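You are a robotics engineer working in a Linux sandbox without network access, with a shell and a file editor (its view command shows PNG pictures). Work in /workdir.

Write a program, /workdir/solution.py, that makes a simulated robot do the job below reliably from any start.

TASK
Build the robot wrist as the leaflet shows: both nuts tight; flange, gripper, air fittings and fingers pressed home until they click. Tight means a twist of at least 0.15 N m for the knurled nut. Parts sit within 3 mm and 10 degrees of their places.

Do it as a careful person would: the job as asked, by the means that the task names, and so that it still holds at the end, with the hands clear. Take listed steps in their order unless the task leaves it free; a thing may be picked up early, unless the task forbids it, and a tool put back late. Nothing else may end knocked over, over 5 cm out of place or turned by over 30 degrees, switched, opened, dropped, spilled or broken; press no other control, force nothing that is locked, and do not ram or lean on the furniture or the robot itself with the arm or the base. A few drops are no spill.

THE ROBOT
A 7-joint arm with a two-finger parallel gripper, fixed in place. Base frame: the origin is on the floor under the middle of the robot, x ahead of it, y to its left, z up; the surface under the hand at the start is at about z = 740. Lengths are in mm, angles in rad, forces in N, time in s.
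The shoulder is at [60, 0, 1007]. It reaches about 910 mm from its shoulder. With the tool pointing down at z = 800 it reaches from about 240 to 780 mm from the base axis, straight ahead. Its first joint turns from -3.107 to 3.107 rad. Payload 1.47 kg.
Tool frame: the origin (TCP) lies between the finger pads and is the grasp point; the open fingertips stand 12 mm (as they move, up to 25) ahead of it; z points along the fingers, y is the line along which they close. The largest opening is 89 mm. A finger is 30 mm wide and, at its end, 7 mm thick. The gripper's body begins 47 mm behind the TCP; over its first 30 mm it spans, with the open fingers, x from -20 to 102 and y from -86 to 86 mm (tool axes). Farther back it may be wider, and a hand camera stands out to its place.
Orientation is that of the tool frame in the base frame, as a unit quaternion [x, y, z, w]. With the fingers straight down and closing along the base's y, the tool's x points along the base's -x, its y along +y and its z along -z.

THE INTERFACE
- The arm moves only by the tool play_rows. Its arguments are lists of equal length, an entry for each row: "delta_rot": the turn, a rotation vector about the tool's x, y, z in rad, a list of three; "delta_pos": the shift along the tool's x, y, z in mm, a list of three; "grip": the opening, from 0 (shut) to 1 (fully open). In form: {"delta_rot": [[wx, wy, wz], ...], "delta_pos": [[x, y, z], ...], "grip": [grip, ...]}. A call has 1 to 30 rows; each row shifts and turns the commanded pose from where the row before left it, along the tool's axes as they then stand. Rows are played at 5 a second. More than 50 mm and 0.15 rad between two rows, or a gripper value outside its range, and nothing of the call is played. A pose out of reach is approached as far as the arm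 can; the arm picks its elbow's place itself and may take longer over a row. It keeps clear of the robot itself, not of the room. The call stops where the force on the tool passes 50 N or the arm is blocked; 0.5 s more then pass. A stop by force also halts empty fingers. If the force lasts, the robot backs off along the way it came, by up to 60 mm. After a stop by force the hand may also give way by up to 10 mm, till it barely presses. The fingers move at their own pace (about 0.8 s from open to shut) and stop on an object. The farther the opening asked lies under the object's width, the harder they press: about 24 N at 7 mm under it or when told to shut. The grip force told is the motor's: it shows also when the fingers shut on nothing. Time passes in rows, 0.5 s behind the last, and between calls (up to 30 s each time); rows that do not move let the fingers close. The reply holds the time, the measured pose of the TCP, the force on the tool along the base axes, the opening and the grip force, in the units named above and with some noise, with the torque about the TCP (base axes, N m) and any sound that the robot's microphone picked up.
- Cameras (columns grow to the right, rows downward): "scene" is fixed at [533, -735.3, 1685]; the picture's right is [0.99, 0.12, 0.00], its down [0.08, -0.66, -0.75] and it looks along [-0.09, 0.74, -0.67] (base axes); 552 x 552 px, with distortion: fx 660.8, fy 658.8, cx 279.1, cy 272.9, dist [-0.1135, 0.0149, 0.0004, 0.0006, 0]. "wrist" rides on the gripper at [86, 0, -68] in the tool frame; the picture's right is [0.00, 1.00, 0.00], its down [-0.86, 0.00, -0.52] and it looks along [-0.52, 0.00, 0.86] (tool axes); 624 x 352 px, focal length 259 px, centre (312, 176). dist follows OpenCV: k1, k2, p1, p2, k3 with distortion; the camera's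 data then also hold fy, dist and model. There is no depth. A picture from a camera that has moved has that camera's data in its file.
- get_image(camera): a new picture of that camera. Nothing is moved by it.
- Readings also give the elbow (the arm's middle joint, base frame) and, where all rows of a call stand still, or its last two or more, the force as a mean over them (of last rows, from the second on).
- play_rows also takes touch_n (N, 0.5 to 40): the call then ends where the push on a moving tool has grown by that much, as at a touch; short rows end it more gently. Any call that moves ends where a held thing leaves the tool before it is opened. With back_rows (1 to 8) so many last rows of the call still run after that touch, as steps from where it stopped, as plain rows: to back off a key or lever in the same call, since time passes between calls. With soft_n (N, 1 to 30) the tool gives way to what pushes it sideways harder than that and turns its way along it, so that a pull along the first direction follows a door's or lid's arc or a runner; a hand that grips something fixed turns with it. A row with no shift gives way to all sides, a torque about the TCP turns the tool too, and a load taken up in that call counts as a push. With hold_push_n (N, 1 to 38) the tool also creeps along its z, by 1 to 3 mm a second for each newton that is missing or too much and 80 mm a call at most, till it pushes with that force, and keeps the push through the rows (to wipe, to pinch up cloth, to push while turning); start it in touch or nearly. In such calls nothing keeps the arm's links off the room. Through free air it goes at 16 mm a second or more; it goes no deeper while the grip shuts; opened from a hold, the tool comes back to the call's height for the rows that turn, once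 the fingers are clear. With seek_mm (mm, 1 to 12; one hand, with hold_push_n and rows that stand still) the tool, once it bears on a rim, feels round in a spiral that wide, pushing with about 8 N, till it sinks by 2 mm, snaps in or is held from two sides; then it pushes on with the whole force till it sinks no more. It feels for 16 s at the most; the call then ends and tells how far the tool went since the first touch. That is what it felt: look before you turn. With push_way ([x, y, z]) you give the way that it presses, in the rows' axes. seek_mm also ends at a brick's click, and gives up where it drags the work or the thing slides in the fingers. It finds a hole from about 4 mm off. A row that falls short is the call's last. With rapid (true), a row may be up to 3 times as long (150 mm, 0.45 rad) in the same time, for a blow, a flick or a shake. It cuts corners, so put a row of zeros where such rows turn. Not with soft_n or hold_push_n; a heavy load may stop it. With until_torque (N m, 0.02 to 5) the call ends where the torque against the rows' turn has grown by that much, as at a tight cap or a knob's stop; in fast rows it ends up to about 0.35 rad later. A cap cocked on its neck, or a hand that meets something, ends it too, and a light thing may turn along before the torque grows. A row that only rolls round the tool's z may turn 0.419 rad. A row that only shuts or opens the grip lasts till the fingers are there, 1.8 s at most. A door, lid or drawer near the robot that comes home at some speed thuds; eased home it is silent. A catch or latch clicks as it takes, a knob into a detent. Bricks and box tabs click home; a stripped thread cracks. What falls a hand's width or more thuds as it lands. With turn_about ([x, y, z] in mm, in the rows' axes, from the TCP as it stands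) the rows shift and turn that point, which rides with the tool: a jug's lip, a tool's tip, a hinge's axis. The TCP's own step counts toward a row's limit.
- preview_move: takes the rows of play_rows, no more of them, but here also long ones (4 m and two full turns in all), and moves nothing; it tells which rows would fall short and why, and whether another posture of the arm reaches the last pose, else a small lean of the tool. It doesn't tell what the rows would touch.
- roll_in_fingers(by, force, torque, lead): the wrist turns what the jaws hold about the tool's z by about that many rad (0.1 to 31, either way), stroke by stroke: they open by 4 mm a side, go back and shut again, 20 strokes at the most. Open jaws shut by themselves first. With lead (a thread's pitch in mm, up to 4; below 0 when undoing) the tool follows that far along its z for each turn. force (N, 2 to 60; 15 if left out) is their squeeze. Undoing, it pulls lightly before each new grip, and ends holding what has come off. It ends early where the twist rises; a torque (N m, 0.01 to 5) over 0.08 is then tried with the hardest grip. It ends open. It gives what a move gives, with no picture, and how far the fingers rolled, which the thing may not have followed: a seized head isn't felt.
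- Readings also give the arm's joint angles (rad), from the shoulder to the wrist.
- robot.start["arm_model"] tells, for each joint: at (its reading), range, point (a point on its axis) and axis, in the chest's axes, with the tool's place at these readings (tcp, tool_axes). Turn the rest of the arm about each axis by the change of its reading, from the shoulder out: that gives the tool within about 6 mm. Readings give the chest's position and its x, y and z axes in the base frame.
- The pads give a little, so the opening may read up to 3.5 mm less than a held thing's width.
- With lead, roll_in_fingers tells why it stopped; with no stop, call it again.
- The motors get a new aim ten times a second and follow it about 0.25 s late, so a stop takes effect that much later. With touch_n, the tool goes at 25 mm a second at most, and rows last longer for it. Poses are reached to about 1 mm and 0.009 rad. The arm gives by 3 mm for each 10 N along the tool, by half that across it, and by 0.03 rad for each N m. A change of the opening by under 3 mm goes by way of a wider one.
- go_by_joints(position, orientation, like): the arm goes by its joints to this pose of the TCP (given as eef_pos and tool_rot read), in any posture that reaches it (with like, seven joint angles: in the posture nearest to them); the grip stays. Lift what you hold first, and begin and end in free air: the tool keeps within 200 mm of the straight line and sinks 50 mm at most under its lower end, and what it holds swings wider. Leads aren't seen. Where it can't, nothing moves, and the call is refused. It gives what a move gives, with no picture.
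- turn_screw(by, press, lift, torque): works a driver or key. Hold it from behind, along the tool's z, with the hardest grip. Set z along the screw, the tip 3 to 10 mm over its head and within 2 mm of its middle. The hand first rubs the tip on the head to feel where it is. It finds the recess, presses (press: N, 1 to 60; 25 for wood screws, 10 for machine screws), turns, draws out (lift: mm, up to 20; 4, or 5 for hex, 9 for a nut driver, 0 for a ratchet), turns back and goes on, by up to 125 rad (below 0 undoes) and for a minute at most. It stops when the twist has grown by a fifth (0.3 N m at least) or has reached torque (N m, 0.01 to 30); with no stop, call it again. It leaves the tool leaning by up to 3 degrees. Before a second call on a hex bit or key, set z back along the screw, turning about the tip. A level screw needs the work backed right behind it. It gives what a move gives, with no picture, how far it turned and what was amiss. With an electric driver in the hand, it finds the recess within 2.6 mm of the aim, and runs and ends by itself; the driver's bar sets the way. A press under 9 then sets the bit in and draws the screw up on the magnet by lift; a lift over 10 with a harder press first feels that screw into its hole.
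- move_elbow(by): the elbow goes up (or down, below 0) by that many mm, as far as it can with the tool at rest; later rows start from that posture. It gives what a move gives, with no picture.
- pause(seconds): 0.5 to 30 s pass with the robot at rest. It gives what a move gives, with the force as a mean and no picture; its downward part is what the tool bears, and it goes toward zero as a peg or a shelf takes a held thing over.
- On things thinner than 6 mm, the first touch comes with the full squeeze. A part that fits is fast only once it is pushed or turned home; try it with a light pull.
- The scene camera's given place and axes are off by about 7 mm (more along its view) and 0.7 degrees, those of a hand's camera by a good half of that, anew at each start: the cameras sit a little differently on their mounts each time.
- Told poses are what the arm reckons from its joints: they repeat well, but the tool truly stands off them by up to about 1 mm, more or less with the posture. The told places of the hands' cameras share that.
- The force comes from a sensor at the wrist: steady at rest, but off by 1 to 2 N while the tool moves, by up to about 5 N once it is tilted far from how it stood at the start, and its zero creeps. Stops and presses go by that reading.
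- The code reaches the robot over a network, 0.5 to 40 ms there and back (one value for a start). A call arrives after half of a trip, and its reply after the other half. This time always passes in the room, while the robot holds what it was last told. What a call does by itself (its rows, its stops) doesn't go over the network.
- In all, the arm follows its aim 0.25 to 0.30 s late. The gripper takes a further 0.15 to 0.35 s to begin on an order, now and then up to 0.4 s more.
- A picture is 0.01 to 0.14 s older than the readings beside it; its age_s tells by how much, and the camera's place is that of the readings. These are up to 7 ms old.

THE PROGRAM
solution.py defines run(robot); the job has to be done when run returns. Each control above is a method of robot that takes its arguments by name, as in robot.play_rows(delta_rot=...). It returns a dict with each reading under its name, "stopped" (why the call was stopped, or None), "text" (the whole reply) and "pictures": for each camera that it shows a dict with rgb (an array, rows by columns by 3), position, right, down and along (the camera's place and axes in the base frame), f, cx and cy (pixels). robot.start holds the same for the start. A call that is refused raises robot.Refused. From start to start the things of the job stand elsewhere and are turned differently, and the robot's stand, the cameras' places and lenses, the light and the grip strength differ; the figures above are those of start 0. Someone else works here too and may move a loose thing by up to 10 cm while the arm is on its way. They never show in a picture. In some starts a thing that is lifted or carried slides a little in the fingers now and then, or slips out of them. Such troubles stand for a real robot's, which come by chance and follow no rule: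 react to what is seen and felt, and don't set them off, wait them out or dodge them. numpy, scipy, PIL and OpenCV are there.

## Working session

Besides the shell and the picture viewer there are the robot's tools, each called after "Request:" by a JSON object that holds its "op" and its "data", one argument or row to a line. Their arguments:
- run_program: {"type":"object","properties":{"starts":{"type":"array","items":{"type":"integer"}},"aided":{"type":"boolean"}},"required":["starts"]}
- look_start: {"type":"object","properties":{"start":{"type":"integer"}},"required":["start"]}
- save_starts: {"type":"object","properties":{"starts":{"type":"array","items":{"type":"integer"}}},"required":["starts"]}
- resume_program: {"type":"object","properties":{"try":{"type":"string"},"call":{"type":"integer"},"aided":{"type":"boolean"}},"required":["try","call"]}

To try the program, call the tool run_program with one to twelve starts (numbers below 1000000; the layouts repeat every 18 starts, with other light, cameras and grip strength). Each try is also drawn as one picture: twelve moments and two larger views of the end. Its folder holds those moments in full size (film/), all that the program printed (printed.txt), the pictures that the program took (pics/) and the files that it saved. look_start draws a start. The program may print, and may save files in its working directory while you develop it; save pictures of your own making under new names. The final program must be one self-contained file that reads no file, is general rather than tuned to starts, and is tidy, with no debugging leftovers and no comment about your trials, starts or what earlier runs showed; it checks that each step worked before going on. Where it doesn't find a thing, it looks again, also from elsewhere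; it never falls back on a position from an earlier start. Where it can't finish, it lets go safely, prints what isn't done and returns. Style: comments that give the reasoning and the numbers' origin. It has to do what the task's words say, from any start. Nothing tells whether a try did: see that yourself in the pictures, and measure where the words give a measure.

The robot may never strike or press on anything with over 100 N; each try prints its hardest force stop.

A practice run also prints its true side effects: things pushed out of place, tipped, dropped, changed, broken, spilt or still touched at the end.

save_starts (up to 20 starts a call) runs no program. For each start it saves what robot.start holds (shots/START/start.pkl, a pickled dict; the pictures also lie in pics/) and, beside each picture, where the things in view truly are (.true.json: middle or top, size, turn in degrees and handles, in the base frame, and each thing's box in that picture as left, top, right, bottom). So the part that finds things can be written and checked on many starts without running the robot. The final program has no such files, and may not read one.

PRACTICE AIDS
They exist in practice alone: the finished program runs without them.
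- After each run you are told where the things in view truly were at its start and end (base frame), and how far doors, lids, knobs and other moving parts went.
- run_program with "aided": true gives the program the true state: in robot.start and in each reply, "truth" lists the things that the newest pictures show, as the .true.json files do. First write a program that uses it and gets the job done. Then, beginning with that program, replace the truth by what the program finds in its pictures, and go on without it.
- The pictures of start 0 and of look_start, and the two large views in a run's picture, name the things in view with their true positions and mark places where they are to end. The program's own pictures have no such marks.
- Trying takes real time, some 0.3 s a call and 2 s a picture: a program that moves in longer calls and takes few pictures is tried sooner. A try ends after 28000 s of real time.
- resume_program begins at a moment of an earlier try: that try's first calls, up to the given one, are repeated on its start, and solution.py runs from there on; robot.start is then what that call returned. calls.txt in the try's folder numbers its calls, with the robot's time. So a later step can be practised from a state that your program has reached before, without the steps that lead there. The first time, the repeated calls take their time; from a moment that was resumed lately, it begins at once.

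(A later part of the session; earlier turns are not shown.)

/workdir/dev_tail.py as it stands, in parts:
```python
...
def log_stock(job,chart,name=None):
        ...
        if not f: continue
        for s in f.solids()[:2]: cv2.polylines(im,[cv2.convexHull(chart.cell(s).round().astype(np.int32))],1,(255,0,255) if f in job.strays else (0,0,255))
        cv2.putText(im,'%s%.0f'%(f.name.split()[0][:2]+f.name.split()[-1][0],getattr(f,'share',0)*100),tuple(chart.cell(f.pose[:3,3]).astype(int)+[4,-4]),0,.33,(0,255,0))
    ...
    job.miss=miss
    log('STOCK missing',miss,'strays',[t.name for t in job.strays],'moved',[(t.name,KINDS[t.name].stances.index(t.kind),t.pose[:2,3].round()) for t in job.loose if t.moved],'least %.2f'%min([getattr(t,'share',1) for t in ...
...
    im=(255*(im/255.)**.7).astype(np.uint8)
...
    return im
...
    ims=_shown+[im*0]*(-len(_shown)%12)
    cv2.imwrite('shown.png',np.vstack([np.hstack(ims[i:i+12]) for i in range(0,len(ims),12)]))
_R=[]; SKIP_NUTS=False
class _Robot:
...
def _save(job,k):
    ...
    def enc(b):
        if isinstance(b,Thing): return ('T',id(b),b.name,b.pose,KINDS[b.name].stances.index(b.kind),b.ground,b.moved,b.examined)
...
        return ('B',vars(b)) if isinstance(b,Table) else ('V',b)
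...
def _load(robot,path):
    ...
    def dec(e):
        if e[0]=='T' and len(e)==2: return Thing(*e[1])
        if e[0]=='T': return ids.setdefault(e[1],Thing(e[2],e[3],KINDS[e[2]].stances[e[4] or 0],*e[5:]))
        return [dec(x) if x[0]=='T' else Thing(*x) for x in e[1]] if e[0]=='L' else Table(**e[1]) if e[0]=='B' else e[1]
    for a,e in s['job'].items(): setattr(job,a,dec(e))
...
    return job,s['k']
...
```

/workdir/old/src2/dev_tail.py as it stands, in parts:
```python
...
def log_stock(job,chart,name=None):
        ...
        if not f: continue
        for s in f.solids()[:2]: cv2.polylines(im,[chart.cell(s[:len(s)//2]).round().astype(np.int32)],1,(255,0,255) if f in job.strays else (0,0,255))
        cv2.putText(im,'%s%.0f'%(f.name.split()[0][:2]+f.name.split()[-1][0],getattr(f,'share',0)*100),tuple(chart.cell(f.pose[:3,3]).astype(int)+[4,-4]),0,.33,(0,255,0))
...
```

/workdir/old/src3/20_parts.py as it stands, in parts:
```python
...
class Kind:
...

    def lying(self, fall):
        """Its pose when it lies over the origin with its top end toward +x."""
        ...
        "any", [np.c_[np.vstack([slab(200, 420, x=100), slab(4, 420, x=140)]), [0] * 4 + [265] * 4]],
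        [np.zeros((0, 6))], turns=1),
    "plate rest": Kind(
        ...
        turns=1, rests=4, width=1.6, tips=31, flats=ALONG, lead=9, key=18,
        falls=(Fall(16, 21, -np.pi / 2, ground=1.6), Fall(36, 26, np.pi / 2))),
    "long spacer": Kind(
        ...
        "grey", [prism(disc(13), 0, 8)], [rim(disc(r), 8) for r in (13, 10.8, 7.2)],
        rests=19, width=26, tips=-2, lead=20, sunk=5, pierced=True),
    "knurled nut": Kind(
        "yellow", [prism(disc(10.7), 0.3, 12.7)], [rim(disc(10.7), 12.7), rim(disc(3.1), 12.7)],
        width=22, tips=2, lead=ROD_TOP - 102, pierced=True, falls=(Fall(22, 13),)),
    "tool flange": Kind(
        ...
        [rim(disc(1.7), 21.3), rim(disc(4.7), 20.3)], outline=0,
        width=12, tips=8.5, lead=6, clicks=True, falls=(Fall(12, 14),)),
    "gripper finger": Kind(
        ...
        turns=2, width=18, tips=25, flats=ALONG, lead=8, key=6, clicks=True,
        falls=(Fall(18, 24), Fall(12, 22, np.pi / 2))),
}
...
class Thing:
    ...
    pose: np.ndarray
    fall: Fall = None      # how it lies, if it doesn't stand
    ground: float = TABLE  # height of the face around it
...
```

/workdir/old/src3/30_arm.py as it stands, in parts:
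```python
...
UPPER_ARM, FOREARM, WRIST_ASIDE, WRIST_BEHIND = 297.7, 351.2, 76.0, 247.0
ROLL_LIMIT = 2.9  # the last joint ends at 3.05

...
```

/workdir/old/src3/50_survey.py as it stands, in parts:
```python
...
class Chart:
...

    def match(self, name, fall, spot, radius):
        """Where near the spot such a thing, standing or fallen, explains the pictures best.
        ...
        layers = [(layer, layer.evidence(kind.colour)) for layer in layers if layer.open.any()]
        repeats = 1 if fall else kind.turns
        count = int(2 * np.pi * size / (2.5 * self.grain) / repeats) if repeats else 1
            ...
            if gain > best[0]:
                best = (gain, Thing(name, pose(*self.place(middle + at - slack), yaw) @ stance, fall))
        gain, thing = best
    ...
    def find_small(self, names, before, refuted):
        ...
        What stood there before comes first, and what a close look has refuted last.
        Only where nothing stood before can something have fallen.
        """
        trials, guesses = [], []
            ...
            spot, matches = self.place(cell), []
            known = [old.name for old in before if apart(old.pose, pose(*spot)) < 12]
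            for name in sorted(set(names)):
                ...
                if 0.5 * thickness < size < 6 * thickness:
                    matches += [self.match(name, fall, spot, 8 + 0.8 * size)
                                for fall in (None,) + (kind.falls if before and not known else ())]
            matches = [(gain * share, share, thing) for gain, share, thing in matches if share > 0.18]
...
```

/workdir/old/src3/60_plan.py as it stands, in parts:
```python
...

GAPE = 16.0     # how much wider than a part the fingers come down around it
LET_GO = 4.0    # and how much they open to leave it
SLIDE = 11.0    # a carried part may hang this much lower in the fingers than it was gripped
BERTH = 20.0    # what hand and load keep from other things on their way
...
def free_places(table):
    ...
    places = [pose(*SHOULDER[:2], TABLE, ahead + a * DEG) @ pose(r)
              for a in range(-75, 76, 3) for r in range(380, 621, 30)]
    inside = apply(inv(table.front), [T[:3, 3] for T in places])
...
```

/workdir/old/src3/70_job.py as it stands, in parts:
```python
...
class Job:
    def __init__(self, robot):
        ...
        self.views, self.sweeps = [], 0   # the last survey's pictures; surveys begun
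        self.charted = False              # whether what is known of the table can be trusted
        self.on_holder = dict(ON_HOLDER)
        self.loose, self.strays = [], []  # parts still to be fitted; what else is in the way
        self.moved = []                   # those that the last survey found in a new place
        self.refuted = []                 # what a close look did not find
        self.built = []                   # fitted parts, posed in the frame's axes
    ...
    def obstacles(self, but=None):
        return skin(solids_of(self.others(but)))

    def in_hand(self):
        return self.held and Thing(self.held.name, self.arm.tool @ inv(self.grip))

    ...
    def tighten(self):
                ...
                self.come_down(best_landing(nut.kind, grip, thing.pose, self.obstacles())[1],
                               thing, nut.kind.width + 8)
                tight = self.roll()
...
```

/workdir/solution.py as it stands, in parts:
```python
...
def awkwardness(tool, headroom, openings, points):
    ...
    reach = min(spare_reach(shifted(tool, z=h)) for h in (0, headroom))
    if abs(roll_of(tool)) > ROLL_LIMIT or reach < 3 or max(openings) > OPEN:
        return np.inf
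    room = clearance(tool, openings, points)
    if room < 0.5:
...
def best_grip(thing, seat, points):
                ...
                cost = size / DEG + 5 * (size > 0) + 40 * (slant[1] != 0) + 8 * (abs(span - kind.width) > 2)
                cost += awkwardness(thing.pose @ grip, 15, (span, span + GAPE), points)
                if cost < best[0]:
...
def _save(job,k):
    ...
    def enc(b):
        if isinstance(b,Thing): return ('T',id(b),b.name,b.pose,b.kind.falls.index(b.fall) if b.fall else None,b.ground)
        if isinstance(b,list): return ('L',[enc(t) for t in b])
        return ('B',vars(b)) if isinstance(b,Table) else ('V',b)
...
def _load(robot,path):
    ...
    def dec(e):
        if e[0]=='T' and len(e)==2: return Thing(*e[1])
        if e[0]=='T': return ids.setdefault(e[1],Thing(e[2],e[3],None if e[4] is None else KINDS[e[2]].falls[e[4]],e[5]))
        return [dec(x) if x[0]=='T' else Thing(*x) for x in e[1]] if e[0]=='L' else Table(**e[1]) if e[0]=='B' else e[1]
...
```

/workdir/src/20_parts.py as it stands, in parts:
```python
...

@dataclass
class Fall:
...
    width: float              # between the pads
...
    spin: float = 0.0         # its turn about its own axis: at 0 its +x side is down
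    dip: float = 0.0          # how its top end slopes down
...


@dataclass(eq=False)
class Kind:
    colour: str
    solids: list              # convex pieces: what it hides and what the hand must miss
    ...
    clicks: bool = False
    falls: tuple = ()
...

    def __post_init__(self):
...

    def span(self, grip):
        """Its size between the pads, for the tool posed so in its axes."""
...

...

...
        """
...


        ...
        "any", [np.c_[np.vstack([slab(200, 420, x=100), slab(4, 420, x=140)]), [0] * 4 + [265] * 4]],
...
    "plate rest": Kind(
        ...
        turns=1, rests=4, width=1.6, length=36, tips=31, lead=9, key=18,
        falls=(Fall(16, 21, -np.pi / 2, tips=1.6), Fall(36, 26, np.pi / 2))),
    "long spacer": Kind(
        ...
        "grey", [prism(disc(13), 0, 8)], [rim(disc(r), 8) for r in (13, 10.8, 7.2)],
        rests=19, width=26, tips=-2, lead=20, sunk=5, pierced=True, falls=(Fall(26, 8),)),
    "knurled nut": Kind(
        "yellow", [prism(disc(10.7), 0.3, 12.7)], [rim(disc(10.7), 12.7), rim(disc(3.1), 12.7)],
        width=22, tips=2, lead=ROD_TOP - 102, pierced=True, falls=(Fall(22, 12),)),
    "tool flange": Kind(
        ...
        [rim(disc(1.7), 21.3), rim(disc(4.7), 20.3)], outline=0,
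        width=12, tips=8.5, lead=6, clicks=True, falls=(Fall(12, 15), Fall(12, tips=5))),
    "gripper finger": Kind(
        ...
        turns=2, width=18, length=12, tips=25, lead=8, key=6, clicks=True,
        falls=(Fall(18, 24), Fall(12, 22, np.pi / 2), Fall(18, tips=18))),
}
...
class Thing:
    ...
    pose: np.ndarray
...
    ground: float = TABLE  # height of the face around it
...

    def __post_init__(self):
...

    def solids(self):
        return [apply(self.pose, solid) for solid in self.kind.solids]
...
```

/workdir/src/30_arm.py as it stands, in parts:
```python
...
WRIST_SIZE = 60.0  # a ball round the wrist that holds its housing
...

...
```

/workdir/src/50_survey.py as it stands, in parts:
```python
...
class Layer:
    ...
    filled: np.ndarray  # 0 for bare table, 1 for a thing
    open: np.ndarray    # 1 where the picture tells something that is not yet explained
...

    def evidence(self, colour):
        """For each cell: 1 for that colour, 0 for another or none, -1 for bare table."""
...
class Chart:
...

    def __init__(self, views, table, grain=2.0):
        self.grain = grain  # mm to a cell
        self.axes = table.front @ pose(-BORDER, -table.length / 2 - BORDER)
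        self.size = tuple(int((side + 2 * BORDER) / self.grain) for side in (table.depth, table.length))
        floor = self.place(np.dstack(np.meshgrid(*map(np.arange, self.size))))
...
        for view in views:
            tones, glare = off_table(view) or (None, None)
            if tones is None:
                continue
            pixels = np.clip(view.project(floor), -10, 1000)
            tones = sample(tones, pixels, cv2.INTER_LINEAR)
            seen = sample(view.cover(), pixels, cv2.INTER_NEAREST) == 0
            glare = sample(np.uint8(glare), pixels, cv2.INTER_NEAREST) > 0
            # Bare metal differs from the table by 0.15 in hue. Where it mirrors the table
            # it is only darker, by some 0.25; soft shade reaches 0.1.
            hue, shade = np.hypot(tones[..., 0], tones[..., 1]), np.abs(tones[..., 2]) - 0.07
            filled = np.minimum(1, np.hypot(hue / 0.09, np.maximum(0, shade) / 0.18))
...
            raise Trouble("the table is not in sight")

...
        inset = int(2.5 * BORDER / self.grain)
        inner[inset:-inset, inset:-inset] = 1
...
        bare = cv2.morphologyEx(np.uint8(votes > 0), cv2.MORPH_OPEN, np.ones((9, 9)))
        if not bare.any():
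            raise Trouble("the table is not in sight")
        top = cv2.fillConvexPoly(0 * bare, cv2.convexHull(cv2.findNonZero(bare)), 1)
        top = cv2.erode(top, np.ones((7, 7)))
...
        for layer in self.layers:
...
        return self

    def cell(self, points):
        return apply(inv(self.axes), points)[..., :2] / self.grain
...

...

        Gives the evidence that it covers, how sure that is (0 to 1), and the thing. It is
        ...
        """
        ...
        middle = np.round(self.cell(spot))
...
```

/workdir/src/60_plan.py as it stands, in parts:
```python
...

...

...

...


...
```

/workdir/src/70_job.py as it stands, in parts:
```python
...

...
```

```bash
cd /workdir && python3 - <<'EOF'
def sub(f,a,b,n=1):
    s=open(f).read(); assert s.count(a)>=1,(f,a); open(f,'w').write(s.replace(a,b) if n==0 else s.replace(a,b,n))
def between(f,a,b,new):
    s=open(f).read(); i=s.index(a); j=s.index(b,i); open(f,'w').write(s[:i]+new+s[j:])
f='src/20_parts.py'
between(f,'@dataclass\nclass Fall:','    colour: str','''@dataclass
class Fall:
    """A way in which a part can come to rest on the table, other than upright."""
    width: float              # between the pads
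    pinch: float = None       # where along it the fingers' lower corner goes; None on its head
    spin: float = 0.0         # its turn about its own axis: at 0 its +x side is down
    dip: float = 0.0          # how its top end slopes down
    tips: float = 0.0         # height of what the fingertips must stay over


@dataclass(eq=False)
class Kind:
''')
between(f,'    falls: tuple = ()','    def span(','''    falls: tuple = ()
    fall: Fall = None         # a fallen part is a kind of its own, see fallen()
    stance: np.ndarray = None

    def __post_init__(self):
        self.rims = np.vstack(self.rims + [np.zeros((0, 6))])
        points = np.vstack(self.solids)
        self.height, self.radius = points[:, 2].max(), np.hypot(*points[:, :2].T).max()
        self.stances = [self] + [self.fallen(fall) for fall in self.falls]

''')
between(f,'    def lying(self, fall):','\n\nROD = ','''    def fallen(self, fall):
        """The part lying over the origin with its top end toward +x, or on its head.

        The stance of that kind is the pose of the part's own axes in it.
        """
        lies = fall.pinch is not None
        T = turn([0, np.pi / 2 + fall.dip if lies else np.pi, 0]) @ pose(z=-self.height / 2, yaw=fall.spin)
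        T = shifted(T, z=-apply(T, np.vstack(self.solids))[:, 2].min())
        return Kind(self.colour, [apply(T, solid) for solid in self.solids], [], outline=0,
                    turns=1 if lies else self.turns, width=fall.width, tips=fall.tips,
                    length=self.height if lies else self.length, fall=fall, stance=T)
''')
sub(f,"        [np.zeros((0, 6))], turns=1),","        [], turns=1),")
sub(f,"ground=1.6)","tips=1.6)")
sub(f,"falls=(Fall(12, 14),)","falls=(Fall(12, 15), Fall(12, tips=5))")
sub(f,"falls=(Fall(18, 24), Fall(12, 22, np.pi / 2))","falls=(Fall(18, 24), Fall(12, 22, np.pi / 2), Fall(18, tips=18))")
sub(f,"lead=20, sunk=5, pierced=True)","lead=20, sunk=5, pierced=True, falls=(Fall(26, 8),))")
sub(f,"Fall(22, 13)","Fall(22, 12)")
between(f,'    fall: Fall = None      # how it lies','    def solids(self)','''    kind: Kind = None
    ground: float = TABLE  # height of the face around it
    moved: bool = False    # it has turned up in a new place, and may have fallen over
    examined: bool = False

    def __post_init__(self):
        self.kind = self.kind or KINDS[self.name]

''')

f='src/50_survey.py'
between(f,'    def __init__(self, views, table, grain=2.0):','    def cell(self','''    def __init__(self, views, table, grain=2.0):
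        self.grain = grain  # mm to a cell
        self.axes = table.front @ pose(-BORDER, -table.length / 2 - BORDER)
        self.size = tuple(int((side + 2 * BORDER) / self.grain) for side in (table.depth, table.length))
        floor = self.place(np.dstack(np.meshgrid(*map(np.arange, self.size))))
        self.layers = []
        for view in views:
            tones, glare = off_table(view) or (None, None)
            if tones is None:
                continue
            pixels = np.clip(view.project(floor), -10, 1000)
            tones = sample(tones, pixels, cv2.INTER_LINEAR)
            seen = sample(view.cover(), pixels, cv2.INTER_NEAREST) == 0
            glare = sample(np.uint8(glare), pixels, cv2.INTER_NEAREST) > 0
            # Bare metal differs from the table by 0.15 in hue. Where it mirrors the table
            # it is only darker, by some 0.25; soft shade reaches 0.1.
            hue, shade = np.hypot(tones[..., 0], tones[..., 1]), np.abs(tones[..., 2]) - 0.07
            filled = np.minimum(1, np.hypot(hue / 0.09, np.maximum(0, shade) / 0.18))
            self.layers.append(Layer(view.camera[:3, 3], tones, filled, np.uint8(seen & ~glare), seen & glare))
        if not self.layers:
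            raise Trouble("the table is not in sight")

    def trim(self):
        """Takes out what lies beyond the table's edge."""
        inner = np.zeros(self.size[::-1])  # where glare can only be the table's
        inset = int(2.5 * BORDER / self.grain)
        inner[inset:-inset, inset:-inset] = 1
        votes = sum(layer.glare * inner + layer.open * np.sign(0.4 - layer.filled) for layer in self.layers)
        bare = cv2.morphologyEx(np.uint8(votes > 0), cv2.MORPH_OPEN, np.ones((9, 9)))
        if not bare.any():
            raise Trouble("the table is not in sight")
        top = cv2.fillConvexPoly(0 * bare, cv2.convexHull(cv2.findNonZero(bare)), 1)
        top = cv2.erode(top, np.ones((7, 7)))
        self.top = top  # dev
        for layer in self.layers:
            layer.open &= top
        return self

''')
sub(f,'''not yet explained

    def evidence''','''not yet explained
    glare: np.ndarray = None

    def evidence''')
between(f,'    def match(self, name, fall','        middle = np.round','''    def match(self, name, kind, spot, radius):
        """Where near the spot a thing of that kind explains the pictures best.

        Gives the evidence that it covers, how sure that is (0 to 1), and the thing. It is
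        sure where three pictures or more show its shape filled and bare table round it.
        """
        slack, half = int(radius / self.grain) + 1, int((kind.radius + 1.3 * kind.height) / self.grain) + 2
''')
between(f,'        repeats = 1 if fall else','            solids, gains','''        count = int(2 * np.pi * kind.radius / (2.5 * self.grain) / kind.turns) if kind.turns else 1
        best = (-np.inf, None)
        for yaw in np.arange(count) * 2 * np.pi / count / max(kind.turns, 1):
            thing = Thing(name, pose(*self.place(middle), yaw), kind)
''')
sub(f,"Thing(name, pose(*self.place(middle + at - slack), yaw) @ stance, fall))","Thing(name, pose(*self.place(middle + at - slack), yaw), kind))")
sub(f,'''                    matches += [self.match(name, fall, spot, 8 + 0.8 * size)
                                for fall in (None,) + (kind.falls if before and not known else ())]''',
'''                    matches += [self.match(name, stance, spot, 8 + 0.8 * size)
                                for stance in ([kind] if known or before is None else kind.stances)]''')
sub(f,"for old in before if apart(old.pose, pose(*spot)) < 12]","for old in before or () if apart(old.pose, pose(*spot)) < 12]")
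sub(f,"        Only where nothing stood before can something have fallen.\n","        Only where nothing stood before, and not in the first survey, can a thing lie fallen.\n")

f='src/60_plan.py'
sub(f,'''GAPE = 16.0     # how much wider than a part the fingers come down around it
LET_GO = 4.0    # and how much they open to leave it
''','''GAPES = (16.0, 11.0, 7.0)  # how much wider than a part the fingers come down, as room allows
LET_GO = 4.0    # how much they open to leave it
''')
sub(f,"(span, span + GAPE), points)","(span, span + GAPES[-1]), points)")
sub(f,'''    if abs(roll_of(tool)) > ROLL_LIMIT or reach < 3 or max(openings) > OPEN:
        return np.inf
''','''    if reach < 3 or max(openings) > OPEN:
        return np.inf
    if abs(roll_of(tool)) > ROLL_LIMIT or elbow_up(tool)[5] < BEND_LIMIT:
        return np.inf
''')
sub(f,"    if kind.length:\n        yaws = np.r_[np.arange(4) * np.pi / 2, yaws if seat is None and not plate else []]",
"    if kind.length:\n        yaws = np.r_[np.arange(4) * np.pi / 2, [] if seat is not None or plate or kind.fall else yaws]")
sub(f,"for r in range(380, 621, 30)]","for r in range(440, 651, 30)]")
sub(f,"def low_route(",'''def righting_grip(kind):
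    """The tool's pose in a lying part's axes from which a quarter turn stands it up.

    The hand comes from the part's top end, leaning by 60 degrees: any more and the wrist
    meets the table, any less and the camera does after the turn.
    """
    corner = pointing_down(apply(kind.stance, [0, 0, kind.fall.pinch])[0], 0, kind.tips + 1, np.pi, 60 * DEG)
    return corner @ pose(15, 0, -tip_length(kind.width))


def low_route(''')
sub('src/30_arm.py',"ROLL_LIMIT = 2.9  # the last joint ends at 3.05","ROLL_LIMIT, BEND_LIMIT = 2.9, -1.4  # the last joint ends at 3.05, the one before at -1.66")

f='src/70_job.py'
sub(f,"        self.moved = []                   # those that the last survey found in a new place\n","")
sub(f,"        self.refuted = []                 # what a close look did not find\n","        self.refuted = []                 # what a close look did not find\n        self.bumps = []                   # points at which the fingers may have met something\n")
sub(f,"        return skin(solids_of(self.others(but)))","        return np.vstack([skin(solids_of(self.others(but)))] + self.bumps)")
sub(f,"Thing(self.held.name, self.arm.tool @ inv(self.grip))","Thing(self.held.name, self.arm.tool @ inv(self.grip), self.held.kind)")
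sub(f,"        chart = Chart(views, self.table)\n","        chart = Chart(views, self.table).trim()\n")
sub(f,"        chart = Chart(self.views, self.table)\n","        chart = Chart(self.views, self.table).trim()\n")
between(f,"        before = [thing for thing in self.loose","        self.loose = plates + small",'''        before = [thing for thing in self.loose if not (thing.moved or thing.kind.fall or thing in self.refuted)]
        small, self.strays = chart.find_small([name for name in names if name not in PLATES],
                                              before if self.surveyed else None, self.refuted)
        for new in small if self.surveyed else ():
            new.moved = not any(old.name == new.name and apart(old.pose, new.pose) < 8 for old in before)
''')
sub(f,"        self.charted = True\n        log_stock","        self.surveyed = self.charted = True\n        log_stock")
sub(f,"        self.charted = False              # whether what is known of the table can be trusted\n","        self.surveyed = False             # whether the table has been charted at all\n        self.charted = False              # whether what is known of it can still be trusted\n")
between(f,"    def inspect(self","    def holding(self",'''    def choose_grip(self, thing, seat=None):
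        """The tool's pose on the thing, and whether it suits the seat; None if there is no room."""
        points = self.obstacles(but=thing)
        for goal in (seat, None):
            grip = best_grip(thing, goal, points)
            if grip is not None:
                return thing.pose @ grip, goal is seat
        return thing.pose @ grip_on(thing, bearing_of(thing.pose) - yaw_of(thing.pose)), None

    def look_at(self, thing, like, sides=()):
        """A picture from over the thing, and one from each place so far ahead and aside."""
        self.arm.grip = OPEN
        tool = self.vantage(thing, like)
        self.travel(tool)
        views = [self.look()]
        for ahead, aside in sides:
            self.glide(self.freed(shifted(tool, *pose(yaw=yaw_of(tool))[:2, :2] @ [ahead, aside])))
            views.append(self.look())
        # The survey places things to 2 or 3 mm, which is too rough in a tight spot.
        for other in self.loose:
            if other is not thing and not other.moved and apart(other.pose, thing.pose) < 70:
                found, share = locate(views[0], other.kind, other.pose, 5, 12 * DEG)
                if share > 0.7:
                    other.pose = found
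        return views

    def inspect(self, thing, like, first):
        """Finds a standing part's exact pose in a close picture."""
        kind, motor = thing.kind, thing.name == "stepper motor"
        # The survey tells how the long things lie; a key's turn shows only from near.
        known = thing.name in PLATES or thing.name in self.on_holder or not first
        views = self.look_at(thing, like, [(10, 40), (10, -40)] if motor and not known else ())
        found, share = locate(views[0], kind, thing.pose, 9, 8 * DEG if known else np.pi / (4 if motor else 2))
        log("   seen", inv(thing.pose) @ found, share)
        show(views[0], kind, found)
        # Up to 0.65 of a standing part's edges can also be found on a fallen one.
        if share < (0.68 if kind.falls and not thing.examined and thing.name not in ON_HOLDER else 0.5):
            self.refuted.append(thing)
            raise Trouble("it doesn't stand where it stood")
        thing.pose = face_plug(views, found) if motor and not known else found

    def examine(self, thing):
        """Finds out, from its outline seen from three sides, how a part has come to rest."""
        views = self.look_at(thing, self.choose_grip(thing)[0], [(65, 60), (65, -60)])
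        spot = thing.pose[:3, 3]
        chart = Chart(views, Table(pose(*spot) @ pose(-60), 120, 120), grain=0.6)
        chart.account_for(solids_of(self.others(but=thing)), 4)
        matches = [chart.match(thing.name, kind, spot, 25) for kind in KINDS[thing.name].stances]
        _, share, found = max(matches, key=lambda match: match[0])
        log_examined(self, thing, views, matches, found)
        if share < 0.4:
            self.refuted.append(thing)
            raise Trouble("it is not where it was")
        thing.pose, thing.kind, thing.moved, thing.examined = found.pose, found.kind, False, True

    def pick(self, thing, seat, turn_known=False):
        """Looks closely at a standing part and grips it. True if that grip suits the seat."""
        # Looked at with the hand turned as for the grip, the camera's errors are the same
        # here and at the seat, and cancel.
        kind, tool = thing.kind, self.choose_grip(thing, seat)[0]
        for first in (not turn_known, False):
            self.inspect(thing, tool, first)
            like, (tool, suits) = tool, self.choose_grip(thing, seat)
            if np.linalg.norm(rotvec_of(inv(like) @ tool)) < 35 * DEG:
                break
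        if suits is None:
            raise Trouble("there is no room to grip it")
        self.take(thing, tool, None if suits else min(kind.width, kind.length or OPEN))
        if suits and kind.length:  # the pads have squared it
            self.grip = pose(yaw=-wrap(yaw_of(self.grip), np.pi / 2)) @ self.grip
        self.on_holder.pop(thing.name, None)
        return suits

    def fetch(self, thing, seat, turn_known=False):
        """Grips a part for its seat, after setting it down nearer if it takes that."""
        if not self.pick(thing, seat, turn_known):
            self.stow()
            if not self.pick(thing, seat):
                raise Trouble("no grip on it suits its seat")

    def come_down(self, tool, thing, span):
        """Brings the open fingers down around a part that is so wide."""
        arm, points = self.arm, self.obstacles(but=thing)
        arm.grip = min(OPEN, span + next((gape for gape in GAPES if clearance(
            shifted(tool, z=3), [span + gape], points) > 4.5), GAPES[-1]))
        log("   grip: lean", lean_of(tool) / DEG, tilt_of(tool) / DEG, "roll", roll_of(tool) / DEG, "gape", arm.grip - span, "room", clearance(tool, (span, arm.grip), points))
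        tips = apply(tool, hand_points([arm.grip]))[:, 2].min()
        self.glide(within_reach(shifted(tool, z=np.vstack(thing.solids())[:, 2].max() + 8 - tips)))
        if arm.feel(TOUCH, (tool, 3)) and arm.missed(tool) > 1.5:
            self.bumps.append(apply(arm.tool, [(0, side * (arm.grip / 2 + 8), 25) for side in SIDES]))
            raise Trouble("the fingers met something on their way down")

    def take(self, thing, tool, least=None, most=None):
        """Grips a thing. Its size between the pads is known, or in that range. They centre it."""
        arm, span = self.arm, thing.kind.span(inv(thing.pose) @ tool)
        least, most = least or span, most or span
        self.come_down(tool, thing, most)
        if thing.kind.fall and thing.kind.fall.pinch:
            # A lying part is low, so the fingers feel for the ground and stay just over it.
            arm.feel(TOUCH, (shifted(tool, z=-4), 0.7))
            log("   ground", arm.tool[:3, 3] - tool[:3, 3], arm.force)
            arm.move(at_height(tool, arm.tool[2, 3] + 1))
        arm.fingers(0)
        log("   gripped", arm.opening, arm.reply["grasp_force"], arm.force, inv(tool) @ arm.tool)
        # The pads give by up to 3.5 mm.
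        if not max(0.6, least - 3.5) < arm.opening < most + 2:
            raise Trouble(f"the fingers shut to {arm.opening} mm")
        part = inv(arm.tool) @ thing.pose
        part[1, 3] -= apply(part, [0, 0, thing.kind.height / 2])[1]
        self.held, self.grip = thing, inv(part)
        self.loose = [other for other in self.loose if other is not thing]

''')
sub(f,"    # -- fitting\n",'''    # -- setting down, and righting what has fallen

    def free_place(self, stance, *grips):
        """The held part's pose on the nearest bare piece of table with room for the hand.

        The stance is the part's pose in axes whose x leads away from the robot. There must
        be room for the hand as it holds the part now, and in each of the other grips.
        """
        points, opening = self.obstacles(), min(OPEN, self.arm.opening + GAPES[0])

        def cost(T):
            bare = np.hypot(*(points[:, :2] - T[:2, 3]).T).min() - self.held.kind.radius
            return apart(T, self.arm.aim) / 10 + max(0, 45 - bare) + sum(
                awkwardness(shifted(T @ grip, z=10), 15, [opening], points) for grip in (self.grip,) + grips)

        best = min((place @ stance for place in free_places(self.table)), key=cost)
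        if cost(best) == np.inf:
            raise Trouble("there is no room to set it down")
        return best

    def set_down(self, place):
        """Lowers the held part till it or a finger touches the table, and lets go of it."""
        thing = self.held
        self.glide(shifted(place @ self.grip, z=SLIDE + 6))
        self.lower(place, 3)
        self.release(8)
        thing.pose, thing.ground = pose(*place[:2, 3], TABLE, yaw_of(place)), TABLE
        thing.moved = bool(KINDS[thing.name].falls)
        self.loose.append(thing)

    def stow(self):
        """Stands the held part on the table, or in its slot if it is the board."""
        thing = self.held
        if thing.kind is not KINDS["driver board"]:
            return self.set_down(self.free_place(pose(yaw=-yaw_of(self.grip))))
        points = self.obstacles()
        slot = min((self.holder.pose @ ON_HOLDER[thing.name] @ pose(yaw=yaw) for yaw in (0, np.pi)),
                   key=lambda T: awkwardness(T @ self.grip, 20, [self.arm.opening + 8], points))
        self.glide(shifted(slot @ self.grip, z=25))
        self.insert(slot, 6)
        self.release(8)
        thing.pose, self.on_holder[thing.name] = slot, inv(self.holder.pose) @ slot
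        self.loose.append(thing)

    def turn_over(self, thing):
        """Takes a fallen part one step nearer to standing.

        One that stands on its head is tipped over. One that lies is first laid out with
        its top end toward the robot, and then raised by a quarter turn of the hand.
        """
        kind, points = thing.kind, self.obstacles(but=thing)
        grips = [righting_grip(kind)] if kind.fall.pinch else []
        if grips and abs(roll_of(thing.pose @ grips[0])) < 25 * DEG and awkwardness(
                shifted(thing.pose @ grips[0], z=3), 30, [kind.width + GAPES[0]], points) < 12:
            self.take(thing, thing.pose @ grips[0])
            thing.kind, self.grip = KINDS[thing.name], inv(kind.stance) @ self.grip
            return self.stow()
        tool, room = self.choose_grip(thing)
        if not room:
            raise Trouble("there is no room to grip it where it has fallen")
        # Across its middle it may be wider than where it is pinched.
        self.take(thing, tool, most=np.ptp(apply(inv(tool), np.vstack(thing.solids()))[:, 1]))
        if grips:
            return self.set_down(self.free_place(pose(yaw=np.pi), *grips))
        tipped = pose(z=10) @ turn([0, lean_of(self.grip) - 55 * DEG, 0]) @ pose(yaw=-yaw_of(self.grip))
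        self.set_down(self.free_place(tipped))

    def find(self, name):
        """A loose part of that name, standing upright."""
        thing = next((thing for thing in self.loose if thing.name == name), None)
        if not thing:
            raise Trouble("it is not in sight")
        for _ in range(8):
            if thing.moved:
                self.examine(thing)
            if not thing.kind.fall:
                return thing
            self.turn_over(thing)
        raise Trouble("it won't stand up")

    # -- fitting
''')
between(f,'    # -- one step after the other','    def add(self','    # -- one step after the other\n\n')
between(f,'    def let_go(self):','    def persist(','''    def let_go(self):
        """Sets down what the hand still holds, and opens the fingers."""
        if self.holding():
            self.offered = False
            self.stow()
        else:
            self.release(8)

''')
sub(f,"        self.offered = False\n        self.built.append(part)","        self.offered, self.bumps, self.refuted = False, [], []\n        self.built.append(part)")
sub(f,'''                               thing, nut.kind.width + 8)''','''                               thing, nut.kind.width)''')

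f='dev_tail.py'
sub(f,"b.kind.falls.index(b.fall) if b.fall else None,b.ground)","KINDS[b.name].stances.index(b.kind),b.ground,b.moved,b.examined)")
sub(f,"Thing(e[2],e[3],None if e[4] is None else KINDS[e[2]].falls[e[4]],e[5]))","Thing(e[2],e[3],KINDS[e[2]].stances[e[4] or 0],*e[5:]))")
sub(f,"        if isinstance(b,list): return ('L',[enc(t) for t in b])","        if isinstance(b,list) and b and isinstance(b[0],Thing): return ('L',[enc(t) for t in b])")
sub(f,"    vars(job.arm).update(s['arm'])","    vars(job.arm).update(s['arm']); job.surveyed=job.frame is not None")
sub(f,"_R=[]; SKIP","""def draw_thing(view,thing,size=160):
    P=[view.project(s) for s in thing.solids()]; uv=np.vstack(P); c=(uv.min(0)+uv.max(0))/2; r=np.ptp(uv,axis=0).max()/2+14; s=size/2/r
    im=cv2.warpAffine(view.rgb[:,:,::-1],np.array([[s,0,size/2-s*c[0]],[0,s,size/2-s*c[1]]]),(size,size),flags=cv2.INTER_CUBIC)
    im=(255*(im/255.)**.7).astype(np.uint8)
    for p in P: cv2.polylines(im,[np.int32(cv2.convexHull(np.float32((p-c)*s+size/2))*16)],1,(255,0,255),1,cv2.LINE_AA,4)
    return im
def log_examined(job,thing,views,matches,found):
    log('   examined',thing.name,'stance',KINDS[thing.name].stances.index(found.kind),found.pose,'moved',apart(found.pose,thing.pose),['%.0f/%.2f'%m[:2] for m in matches])
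    tr=[t for t in getattr(job.arm.robot,'last_truth',[]) if np.hypot(*(np.array(t['centre'][:2])-found.pose[:2,3]))<30]
    for t in tr: log('      true',t['name'],apply(inv(found.pose),t['centre']),'yaw',t['yaw'],'tilt',t['tilt'])
    if not _R: return
    _pk.dump(dict(views=[{k:v for k,v in vars(w).items() if k!='tones'} for w in views],name=thing.name,spot=thing.pose,others=solids_of(job.others(but=thing)),truth=tr),open('exam%04d.pkl'%_R[0].n,'wb'))
    for v in views:
        im=draw_thing(v,found); cv2.putText(im,'E%d'%_R[0].n,(2,12),0,.4,(0,255,255)); _shown.append(im)
    ims=_shown+[im*0]*(-len(_shown)%12)
    cv2.imwrite('shown.png',np.vstack([np.hstack(ims[i:i+12]) for i in range(0,len(ims),12)]))
_R=[]; SKIP""")
sub(f,"cv2.polylines(im,[chart.cell(s[:len(s)//2]).round().astype(np.int32)],1,","cv2.polylines(im,[cv2.convexHull(chart.cell(s).round().astype(np.int32))],1,")
sub(f,"'strays',[t.name for t in job.strays],","'strays',[t.name for t in job.strays],'moved',[(t.name,KINDS[t.name].stances.index(t.kind),t.pose[:2,3].round()) for t in job.loose if t.moved],")
sub('tplan.py','GAPE)','GAPES[-1])',0)
EOF
grep -n "GAPE\b\|\.fall\b\|self.moved" src/*.py; cat runs/020_start2/log.txt | head -0; python3 - <<'EOF'
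import pickle
for n in range(1,9): print(n,pickle.load(open(f'/workdir/runs/020_start{n}/state00.pkl','rb'))['n'],end='; ')
EOF
python3 tplan.py runs/020_start[1368]/state00.pkl
```

```text
src/60_plan.py:105:        yaws = np.r_[np.arange(4) * np.pi / 2, [] if seat is not None or plate or kind.fall else yaws]
src/60_plan.py:133:    corner = pointing_down(apply(kind.stance, [0, 0, kind.fall.pinch])[0], 0, kind.tips + 1, np.pi, 60 * DEG)
src/70_job.py:197:        before = [thing for thing in self.loose if not (thing.moved or thing.kind.fall or thing in self.refuted)]
src/70_job.py:305:        if thing.kind.fall and thing.kind.fall.pinch:
src/70_job.py:379:        grips = [righting_grip(kind)] if kind.fall.pinch else []
src/70_job.py:403:            if not thing.kind.fall:
1 51; 2 51; 3 51; 4 51; 5 51; 6 51; 7 51; 8 51; 0.1 0.3
runs/020_start1/state00.pkl 1s bep l0 t-0 w52 r2/16.4 | bab l0 t-0 w26 r5/8.1 | grb l0 t-0 w56 r25/8.1
runs/020_start3/state00.pkl 1s los l16 t-0 w18 r50/5.2 | shc l0 t-0 w20 r5/3.4 | bep l28 t-0 w52 r3/16.7 | bab l0 t-0 w26 r5/8.1 | knn l16 t-0 w22 r45/8.1 | grf l16 t-0 w12 r5/3.1
runs/020_start6/state00.pkl 1s bep l0 t-0 w52 r2/16.4 | bab l0 t-0 w26 r5/8.1 | FETCH grf l44 roll 30 r13
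runs/020_start8/state00.pkl 1s bep l0 t4 w52 r2/16.3 | bab l0 t-0 w26 r5/8.2
```

```bash
cd /workdir && python3 - <<'EOF'
def sub(f,a,b,n=1):
    s=open(f).read(); assert s.count(a)>=1,(f,a); open(f,'w').write(s.replace(a,b) if n==0 else s.replace(a,b,n))
sub('src/70_job.py','''        now = self.arm.aim[2, 3] - tool[2, 3]
        legs = [(lead - 3, 1.2), (SLIDE, 4), (short or -3, 1.2)]
        self.arm.feel(TOUCH, *[(shifted(tool, z=z), step) for z, step in legs
                               if min(now, lead + SLIDE) > z >= (short or -3)])
''','''        now, end, legs = self.arm.aim[2, 3] - tool[2, 3], short or -3, []
        for z, step in ((lead - 3, 1.2), (SLIDE, 4), (end, 1.2)):
            if end <= z < now:
                now = z
                legs.append((shifted(tool, z=z), step))
        self.arm.feel(TOUCH, *legs)
''')
EOF
cat > tmp/e_fall.py <<'EOF'
SETS={}
def run(robot):
    job=Job(_Robot(robot)); job.persist('s',job.survey)
    key=int(round(job.frame.pose[0,3]/20))
    sets=[['air fitting','output shaft','knurled nut','long spacer'],['gripper finger','driver board','shaft coupling','air fitting'],['stepper motor','short spacer','output shaft','gripper finger']]
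    names=sets[{24:0,33:1,26:2}.get(key,1) if PICKSET is None else PICKSET]
    if abs(job.frame.pose[1,3]-314)<15: names=['knurled nut','air fitting','driver board','long spacer']
    log('SET',names)
    def topple(name):
        if not job.charted: job.survey()
        thing=job.find(name); log('TOPPLE',name,job.arm.robot.n)
        tool=job.choose_grip(thing)[0]; job.inspect(thing,tool,True); tool=job.choose_grip(thing)[0]
        g=inv(thing.pose)@tool
        if name in('knurled nut','stepper motor','short spacer','shaft coupling') and abs(lean_of(g))<.01:
            t2=thing.pose@grip_on(thing,yaw_of(g),-20*DEG)
            if awkwardness(t2,15,[thing.kind.width+8],job.obstacles(but=thing))<20: tool=t2
        job.take(thing,tool,min(thing.kind.width,thing.kind.length or 99)); job.on_holder.pop(name,None)
        tipped=pose(z=thing.kind.radius+3)@turn([0,lean_of(job.grip)-58*DEG,0])@pose(yaw=-yaw_of(job.grip))
        job.set_down(job.free_place(tipped)); job.rise()
    def right(name):
        if not job.charted: job.survey()
        job.loose.sort(key=lambda t:not(t.moved or t.kind.fall))
        log('RIGHT',name,job.arm.robot.n,job.arm.reply['t']); thing=job.find(name)
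        job.inspect(thing,job.choose_grip(thing)[0],True); log('UP',name,job.arm.reply['t'])
    try:
        for name in names: job.persist(name,topple,name)
        job.charted=False; _save(job,1)
        for k,name in enumerate(names):
            try: job.persist(name,right,name)
            except Trouble as e: log('GAVE UP',e)
            _save(job,2+k)
        job.rise()
    except Exception: log('FAILED',_tb.format_exc())
PICKSET=None; ATTEMPTS=3
EOF
EXP=tmp/e_fall.py ./mk.sh 99
```

```text
(no output)
```

Request:
{"op": "run_program", "data": {
  "starts": [19,21,24,26],
  "aided": true
}}

```text
start 19: the program ran to its end; ended at 556 s after 327 calls; force stops 0; side effects: wr long0 is still touched; picture: runs/023_start19/film.png
truly, at the start (base frame, mm): wrist frame middle [479.0, 206.0, 796.0], turned -24.0 degrees; stepper motor middle [158.0, 526.0, 765.0], turned -141.0 degrees; driver board middle [371.0, 465.0, 765.0], turned -47.0 degrees; long spacer middle [332.0, 257.0, 759.0], turned 153.0 degrees; short spacer middle [124.0, 465.0, 752.0], turned -93.0 degrees; long spacer middle [195.0, 333.0, 759.0], turned 177.0 degrees; short spacer middle [247.0, 272.0, 752.0], turned -60.0 degrees; motor plate middle [655.0, 79.0, 755.0], turned -36.0 degrees; bearing plate middle [702.0, 144.0, 756.0], turned -36.0 degrees; shaft coupling middle [301.0, 195.0, 752.0], turned 121.0 degrees; output shaft middle [200.0, 408.0, 759.0], turned 24.0 degrees; ball bearing middle [416.0, 423.0, 763.0], turned -47.0 degrees; knurled nut middle [736.0, 32.0, 747.0], turned -48.0 degrees; knurled nut middle [490.0, -11.0, 747.0], turned 34.0 degrees; tool flange middle [736.0, -176.0, 749.0], turned 34.0 degrees; gripper body middle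 [500.0, 567.0, 755.0], turned -109.0 degrees
truly, at the end (base frame, mm): wrist frame middle [479.0, 206.0, 796.0], turned -24.0 degrees; stepper motor middle [158.0, 526.0, 765.0], turned -141.0 degrees; driver board middle [371.0, 465.0, 765.0], turned -47.0 degrees; long spacer middle [559.0, 19.0, 880.0], turned 94.0 degrees; short spacer middle [90.0, 538.0, 752.0], turned -88.0 degrees; long spacer middle [195.0, 333.0, 759.0], turned 177.0 degrees; short spacer middle [247.0, 272.0, 752.0], turned -60.0 degrees; motor plate middle [655.0, 79.0, 755.0], turned -36.0 degrees; bearing plate middle [702.0, 144.0, 756.0], turned -36.0 degrees; shaft coupling middle [301.0, 195.0, 752.0], turned 121.0 degrees; output shaft middle [201.0, 416.0, 759.0], turned -26.0 degrees; ball bearing middle [416.0, 423.0, 763.0], turned -47.0 degrees; knurled nut middle [720.0, -48.0, 747.0], turned -32.0 degrees; knurled nut middle [490.0, -11.0, 747.0], turned 34.0 degrees; tool flange middle [736.0, -176.0, 749.0], turned 34.0 degrees; gripper body middle [500.0, 567.0, 755.0], turned -109.0 degrees
long spacer: there is no room to set it down
long spacer: there is no room to set it down
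long spacer: there is no room to set it down

start 21: the program ran to its end; ended at 203 s after 141 calls; force stops 0; side effects: none; picture: runs/023_start21/film.png
truly, at the start (base frame, mm): wrist frame middle [655.0, 222.0, 796.0], turned -122.0 degrees; stepper motor middle [193.0, 472.0, 765.0], turned -112.0 degrees; driver board middle [473.0, 432.0, 765.0], turned -55.0 degrees; long spacer middle [548.0, 618.0, 759.0], turned 5.0 degrees; short spacer middle [445.0, 184.0, 752.0], turned -153.0 degrees; long spacer middle [293.0, 359.0, 759.0], turned -121.0 degrees; short spacer middle [318.0, 517.0, 752.0], turned 60.0 degrees; motor plate middle [737.0, 59.0, 755.0], turned -65.0 degrees; bearing plate middle [810.0, 93.0, 756.0], turned -65.0 degrees; shaft coupling middle [418.0, 211.0, 752.0], turned -146.0 degrees; output shaft middle [616.0, 417.0, 759.0], turned 108.0 degrees; ball bearing middle [512.0, 383.0, 763.0], turned -55.0 degrees; knurled nut middle [839.0, -43.0, 747.0], turned 161.0 degrees; knurled nut middle [732.0, -48.0, 747.0], turned -161.0 degrees; tool flange middle [627.0, -37.0, 749.0], turned 18.0 degrees; gripper body middle [448.0, 254.0, 755.0], turned -42.0 degrees
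truly, at the end (base frame, mm): wrist frame middle [655.0, 222.0, 796.0], turned -122.0 degrees; stepper motor middle [193.0, 472.0, 766.0], turned -112.0 degrees; driver board middle [411.0, 484.0, 755.0], turned -50.0 degrees; long spacer middle [548.0, 618.0, 759.0], turned 5.0 degrees; short spacer middle [445.0, 184.0, 752.0], turned -153.0 degrees; long spacer middle [293.0, 359.0, 759.0], turned -121.0 degrees; short spacer middle [318.0, 517.0, 752.0], turned 60.0 degrees; bearing plate middle [810.0, 93.0, 756.0], turned -65.0 degrees; shaft coupling middle [418.0, 211.0, 752.0], turned -146.0 degrees; output shaft middle [616.0, 417.0, 759.0], turned 108.0 degrees; ball bearing middle [510.0, 381.0, 763.0], turned -55.0 degrees; gripper body middle [448.0, 254.0, 755.0], turned -42.0 degrees; gripper finger middle [561.0, 150.0, 761.0], turned -56.0 degrees; air fitting middle [269.0, 419.0, 750.0], turned -38.0 degrees; gripper finger middle [232.0, 547.0, 746.0], turned -101.0 degrees; air fitting middle [370.0, 282.0, 750.0], turned -124.0 degrees
driver board: the arm stopped on its way: stopped in row 14: the held thing left the tool; the commanded pose is now the measured one
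driver board: it is not in sight
driver board: it is not in sight

start 24: the program ran to its end; ended at 1474 s after 852 calls; force stops 0; side effects: none; picture: runs/023_start24/film.png
truly, at the start (base frame, mm): wrist frame middle [521.0, 388.0, 796.0], turned -44.0 degrees; stepper motor middle [415.0, 505.0, 765.0], turned 89.0 degrees; driver board middle [288.0, 677.0, 765.0], turned -43.0 degrees; long spacer middle [322.0, 275.0, 759.0], turned -54.0 degrees; short spacer middle [408.0, 626.0, 752.0], turned 40.0 degrees; long spacer middle [341.0, 447.0, 759.0], turned 139.0 degrees; short spacer middle [250.0, 410.0, 752.0], turned -146.0 degrees; motor plate middle [616.0, 212.0, 755.0], turned -32.0 degrees; bearing plate middle [659.0, 280.0, 756.0], turned -32.0 degrees; shaft coupling middle [351.0, 564.0, 752.0], turned 125.0 degrees; output shaft middle [543.0, 521.0, 759.0], turned 144.0 degrees; ball bearing middle [336.0, 637.0, 763.0], turned -43.0 degrees; knurled nut middle [449.0, 289.0, 747.0], turned -33.0 degrees; knurled nut middle [697.0, 152.0, 747.0], turned -71.0 degrees; tool flange middle [384.0, 263.0, 749.0], turned 130.0 degrees; gripper body middle [180.0, 533.0, 755.0], turned -128.0 degrees
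truly, at the end (base frame, mm): wrist frame middle [521.0, 388.0, 796.0], turned -44.0 degrees; stepper motor middle [405.0, 486.0, 761.0], turned -131.0 degrees; driver board middle [288.0, 677.0, 765.0], turned -43.0 degrees; long spacer middle [322.0, 275.0, 759.0], turned -54.0 degrees; short spacer middle [272.0, 486.0, 752.0], turned -18.0 degrees; long spacer middle [341.0, 447.0, 759.0], turned 139.0 degrees; short spacer middle [250.0, 410.0, 752.0], turned -146.0 degrees; motor plate middle [616.0, 212.0, 755.0], turned -32.0 degrees; bearing plate middle [659.0, 280.0, 756.0], turned -32.0 degrees; shaft coupling middle [351.0, 564.0, 752.0], turned 125.0 degrees; output shaft middle [353.0, 368.0, 747.0], turned -42.0 degrees; ball bearing middle [336.0, 637.0, 763.0], turned -43.0 degrees; tool flange middle [384.0, 263.0, 749.0], turned 130.0 degrees; gripper body middle [180.0, 533.0, 755.0], turned -128.0 degrees; gripper finger middle [81.0, 680.0, 761.0], turned -90.0 degrees; air fitting middle [105.0, 491.0, 750.0], turned 40.0 degrees
stepper motor: it doesn't stand where it stood
stepper motor: it is not where it was
stepper motor: it is not where it was
short spacer: there is no room to set it down
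output shaft: it won't stand up
output shaft: it won't stand up
output shaft: it won't stand up

start 26: the program ran to its end; ended at 818 s after 475 calls; force stops 0; side effects: wr long0 is still touched; picture: runs/023_start26/film.png
truly, at the start (base frame, mm): wrist frame middle [524.0, 314.0, 796.0], turned 36.0 degrees; stepper motor middle [254.0, 318.0, 765.0], turned 139.0 degrees; driver board middle [471.0, 550.0, 765.0], turned -57.0 degrees; long spacer middle [492.0, 176.0, 759.0], turned -14.0 degrees; short spacer middle [320.0, 331.0, 752.0], turned 72.0 degrees; long spacer middle [313.0, 525.0, 759.0], turned 104.0 degrees; short spacer middle [598.0, 457.0, 752.0], turned -173.0 degrees; motor plate middle [698.0, 178.0, 755.0], turned -66.0 degrees; bearing plate middle [771.0, 210.0, 756.0], turned -66.0 degrees; shaft coupling middle [666.0, 55.0, 752.0], turned -93.0 degrees; output shaft middle [368.0, 204.0, 759.0], turned 6.0 degrees; ball bearing middle [508.0, 500.0, 763.0], turned -57.0 degrees; knurled nut middle [527.0, 141.0, 747.0], turned 126.0 degrees; knurled nut middle [497.0, 95.0, 747.0], turned 17.0 degrees; tool flange middle [382.0, 270.0, 749.0], turned -23.0 degrees; gripper body middle [192.0, 385.0, 755.0], turned 100.0 degrees
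truly, at the end (base frame, mm): wrist frame middle [385.0, 402.0, 796.0], turned -22.0 degrees; stepper motor middle [254.0, 318.0, 765.0], turned 139.0 degrees; driver board middle [370.0, 594.0, 765.0], turned 96.0 degrees; long spacer middle [516.0, 199.0, 880.0], turned -66.0 degrees; short spacer middle [320.0, 331.0, 752.0], turned 72.0 degrees; long spacer middle [279.0, 526.0, 759.0], turned 135.0 degrees; short spacer middle [598.0, 457.0, 752.0], turned -173.0 degrees; motor plate middle [698.0, 178.0, 755.0], turned -66.0 degrees; bearing plate middle [771.0, 210.0, 756.0], turned -66.0 degrees; shaft coupling middle [666.0, 55.0, 752.0], turned -93.0 degrees; output shaft middle [368.0, 204.0, 759.0], turned 6.0 degrees; ball bearing middle [381.0, 528.0, 762.0], turned -91.0 degrees; knurled nut middle [507.0, 112.0, 751.0], turned 104.0 degrees; knurled nut middle [437.0, 155.0, 747.0], turned 32.0 degrees; tool flange middle [382.0, 270.0, 749.0], turned -23.0 degrees; gripper body middle [192.0, 385.0, 755.0], turned 100.0 degrees
knurled nut: it doesn't stand where it stood
driver board: it doesn't stand where it stood
long spacer: it doesn't stand where it stood
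driver board: there is no room to set it down
long spacer: there is no room to set it down
long spacer: there is no room to set it down
long spacer: there is no room to set it down
```

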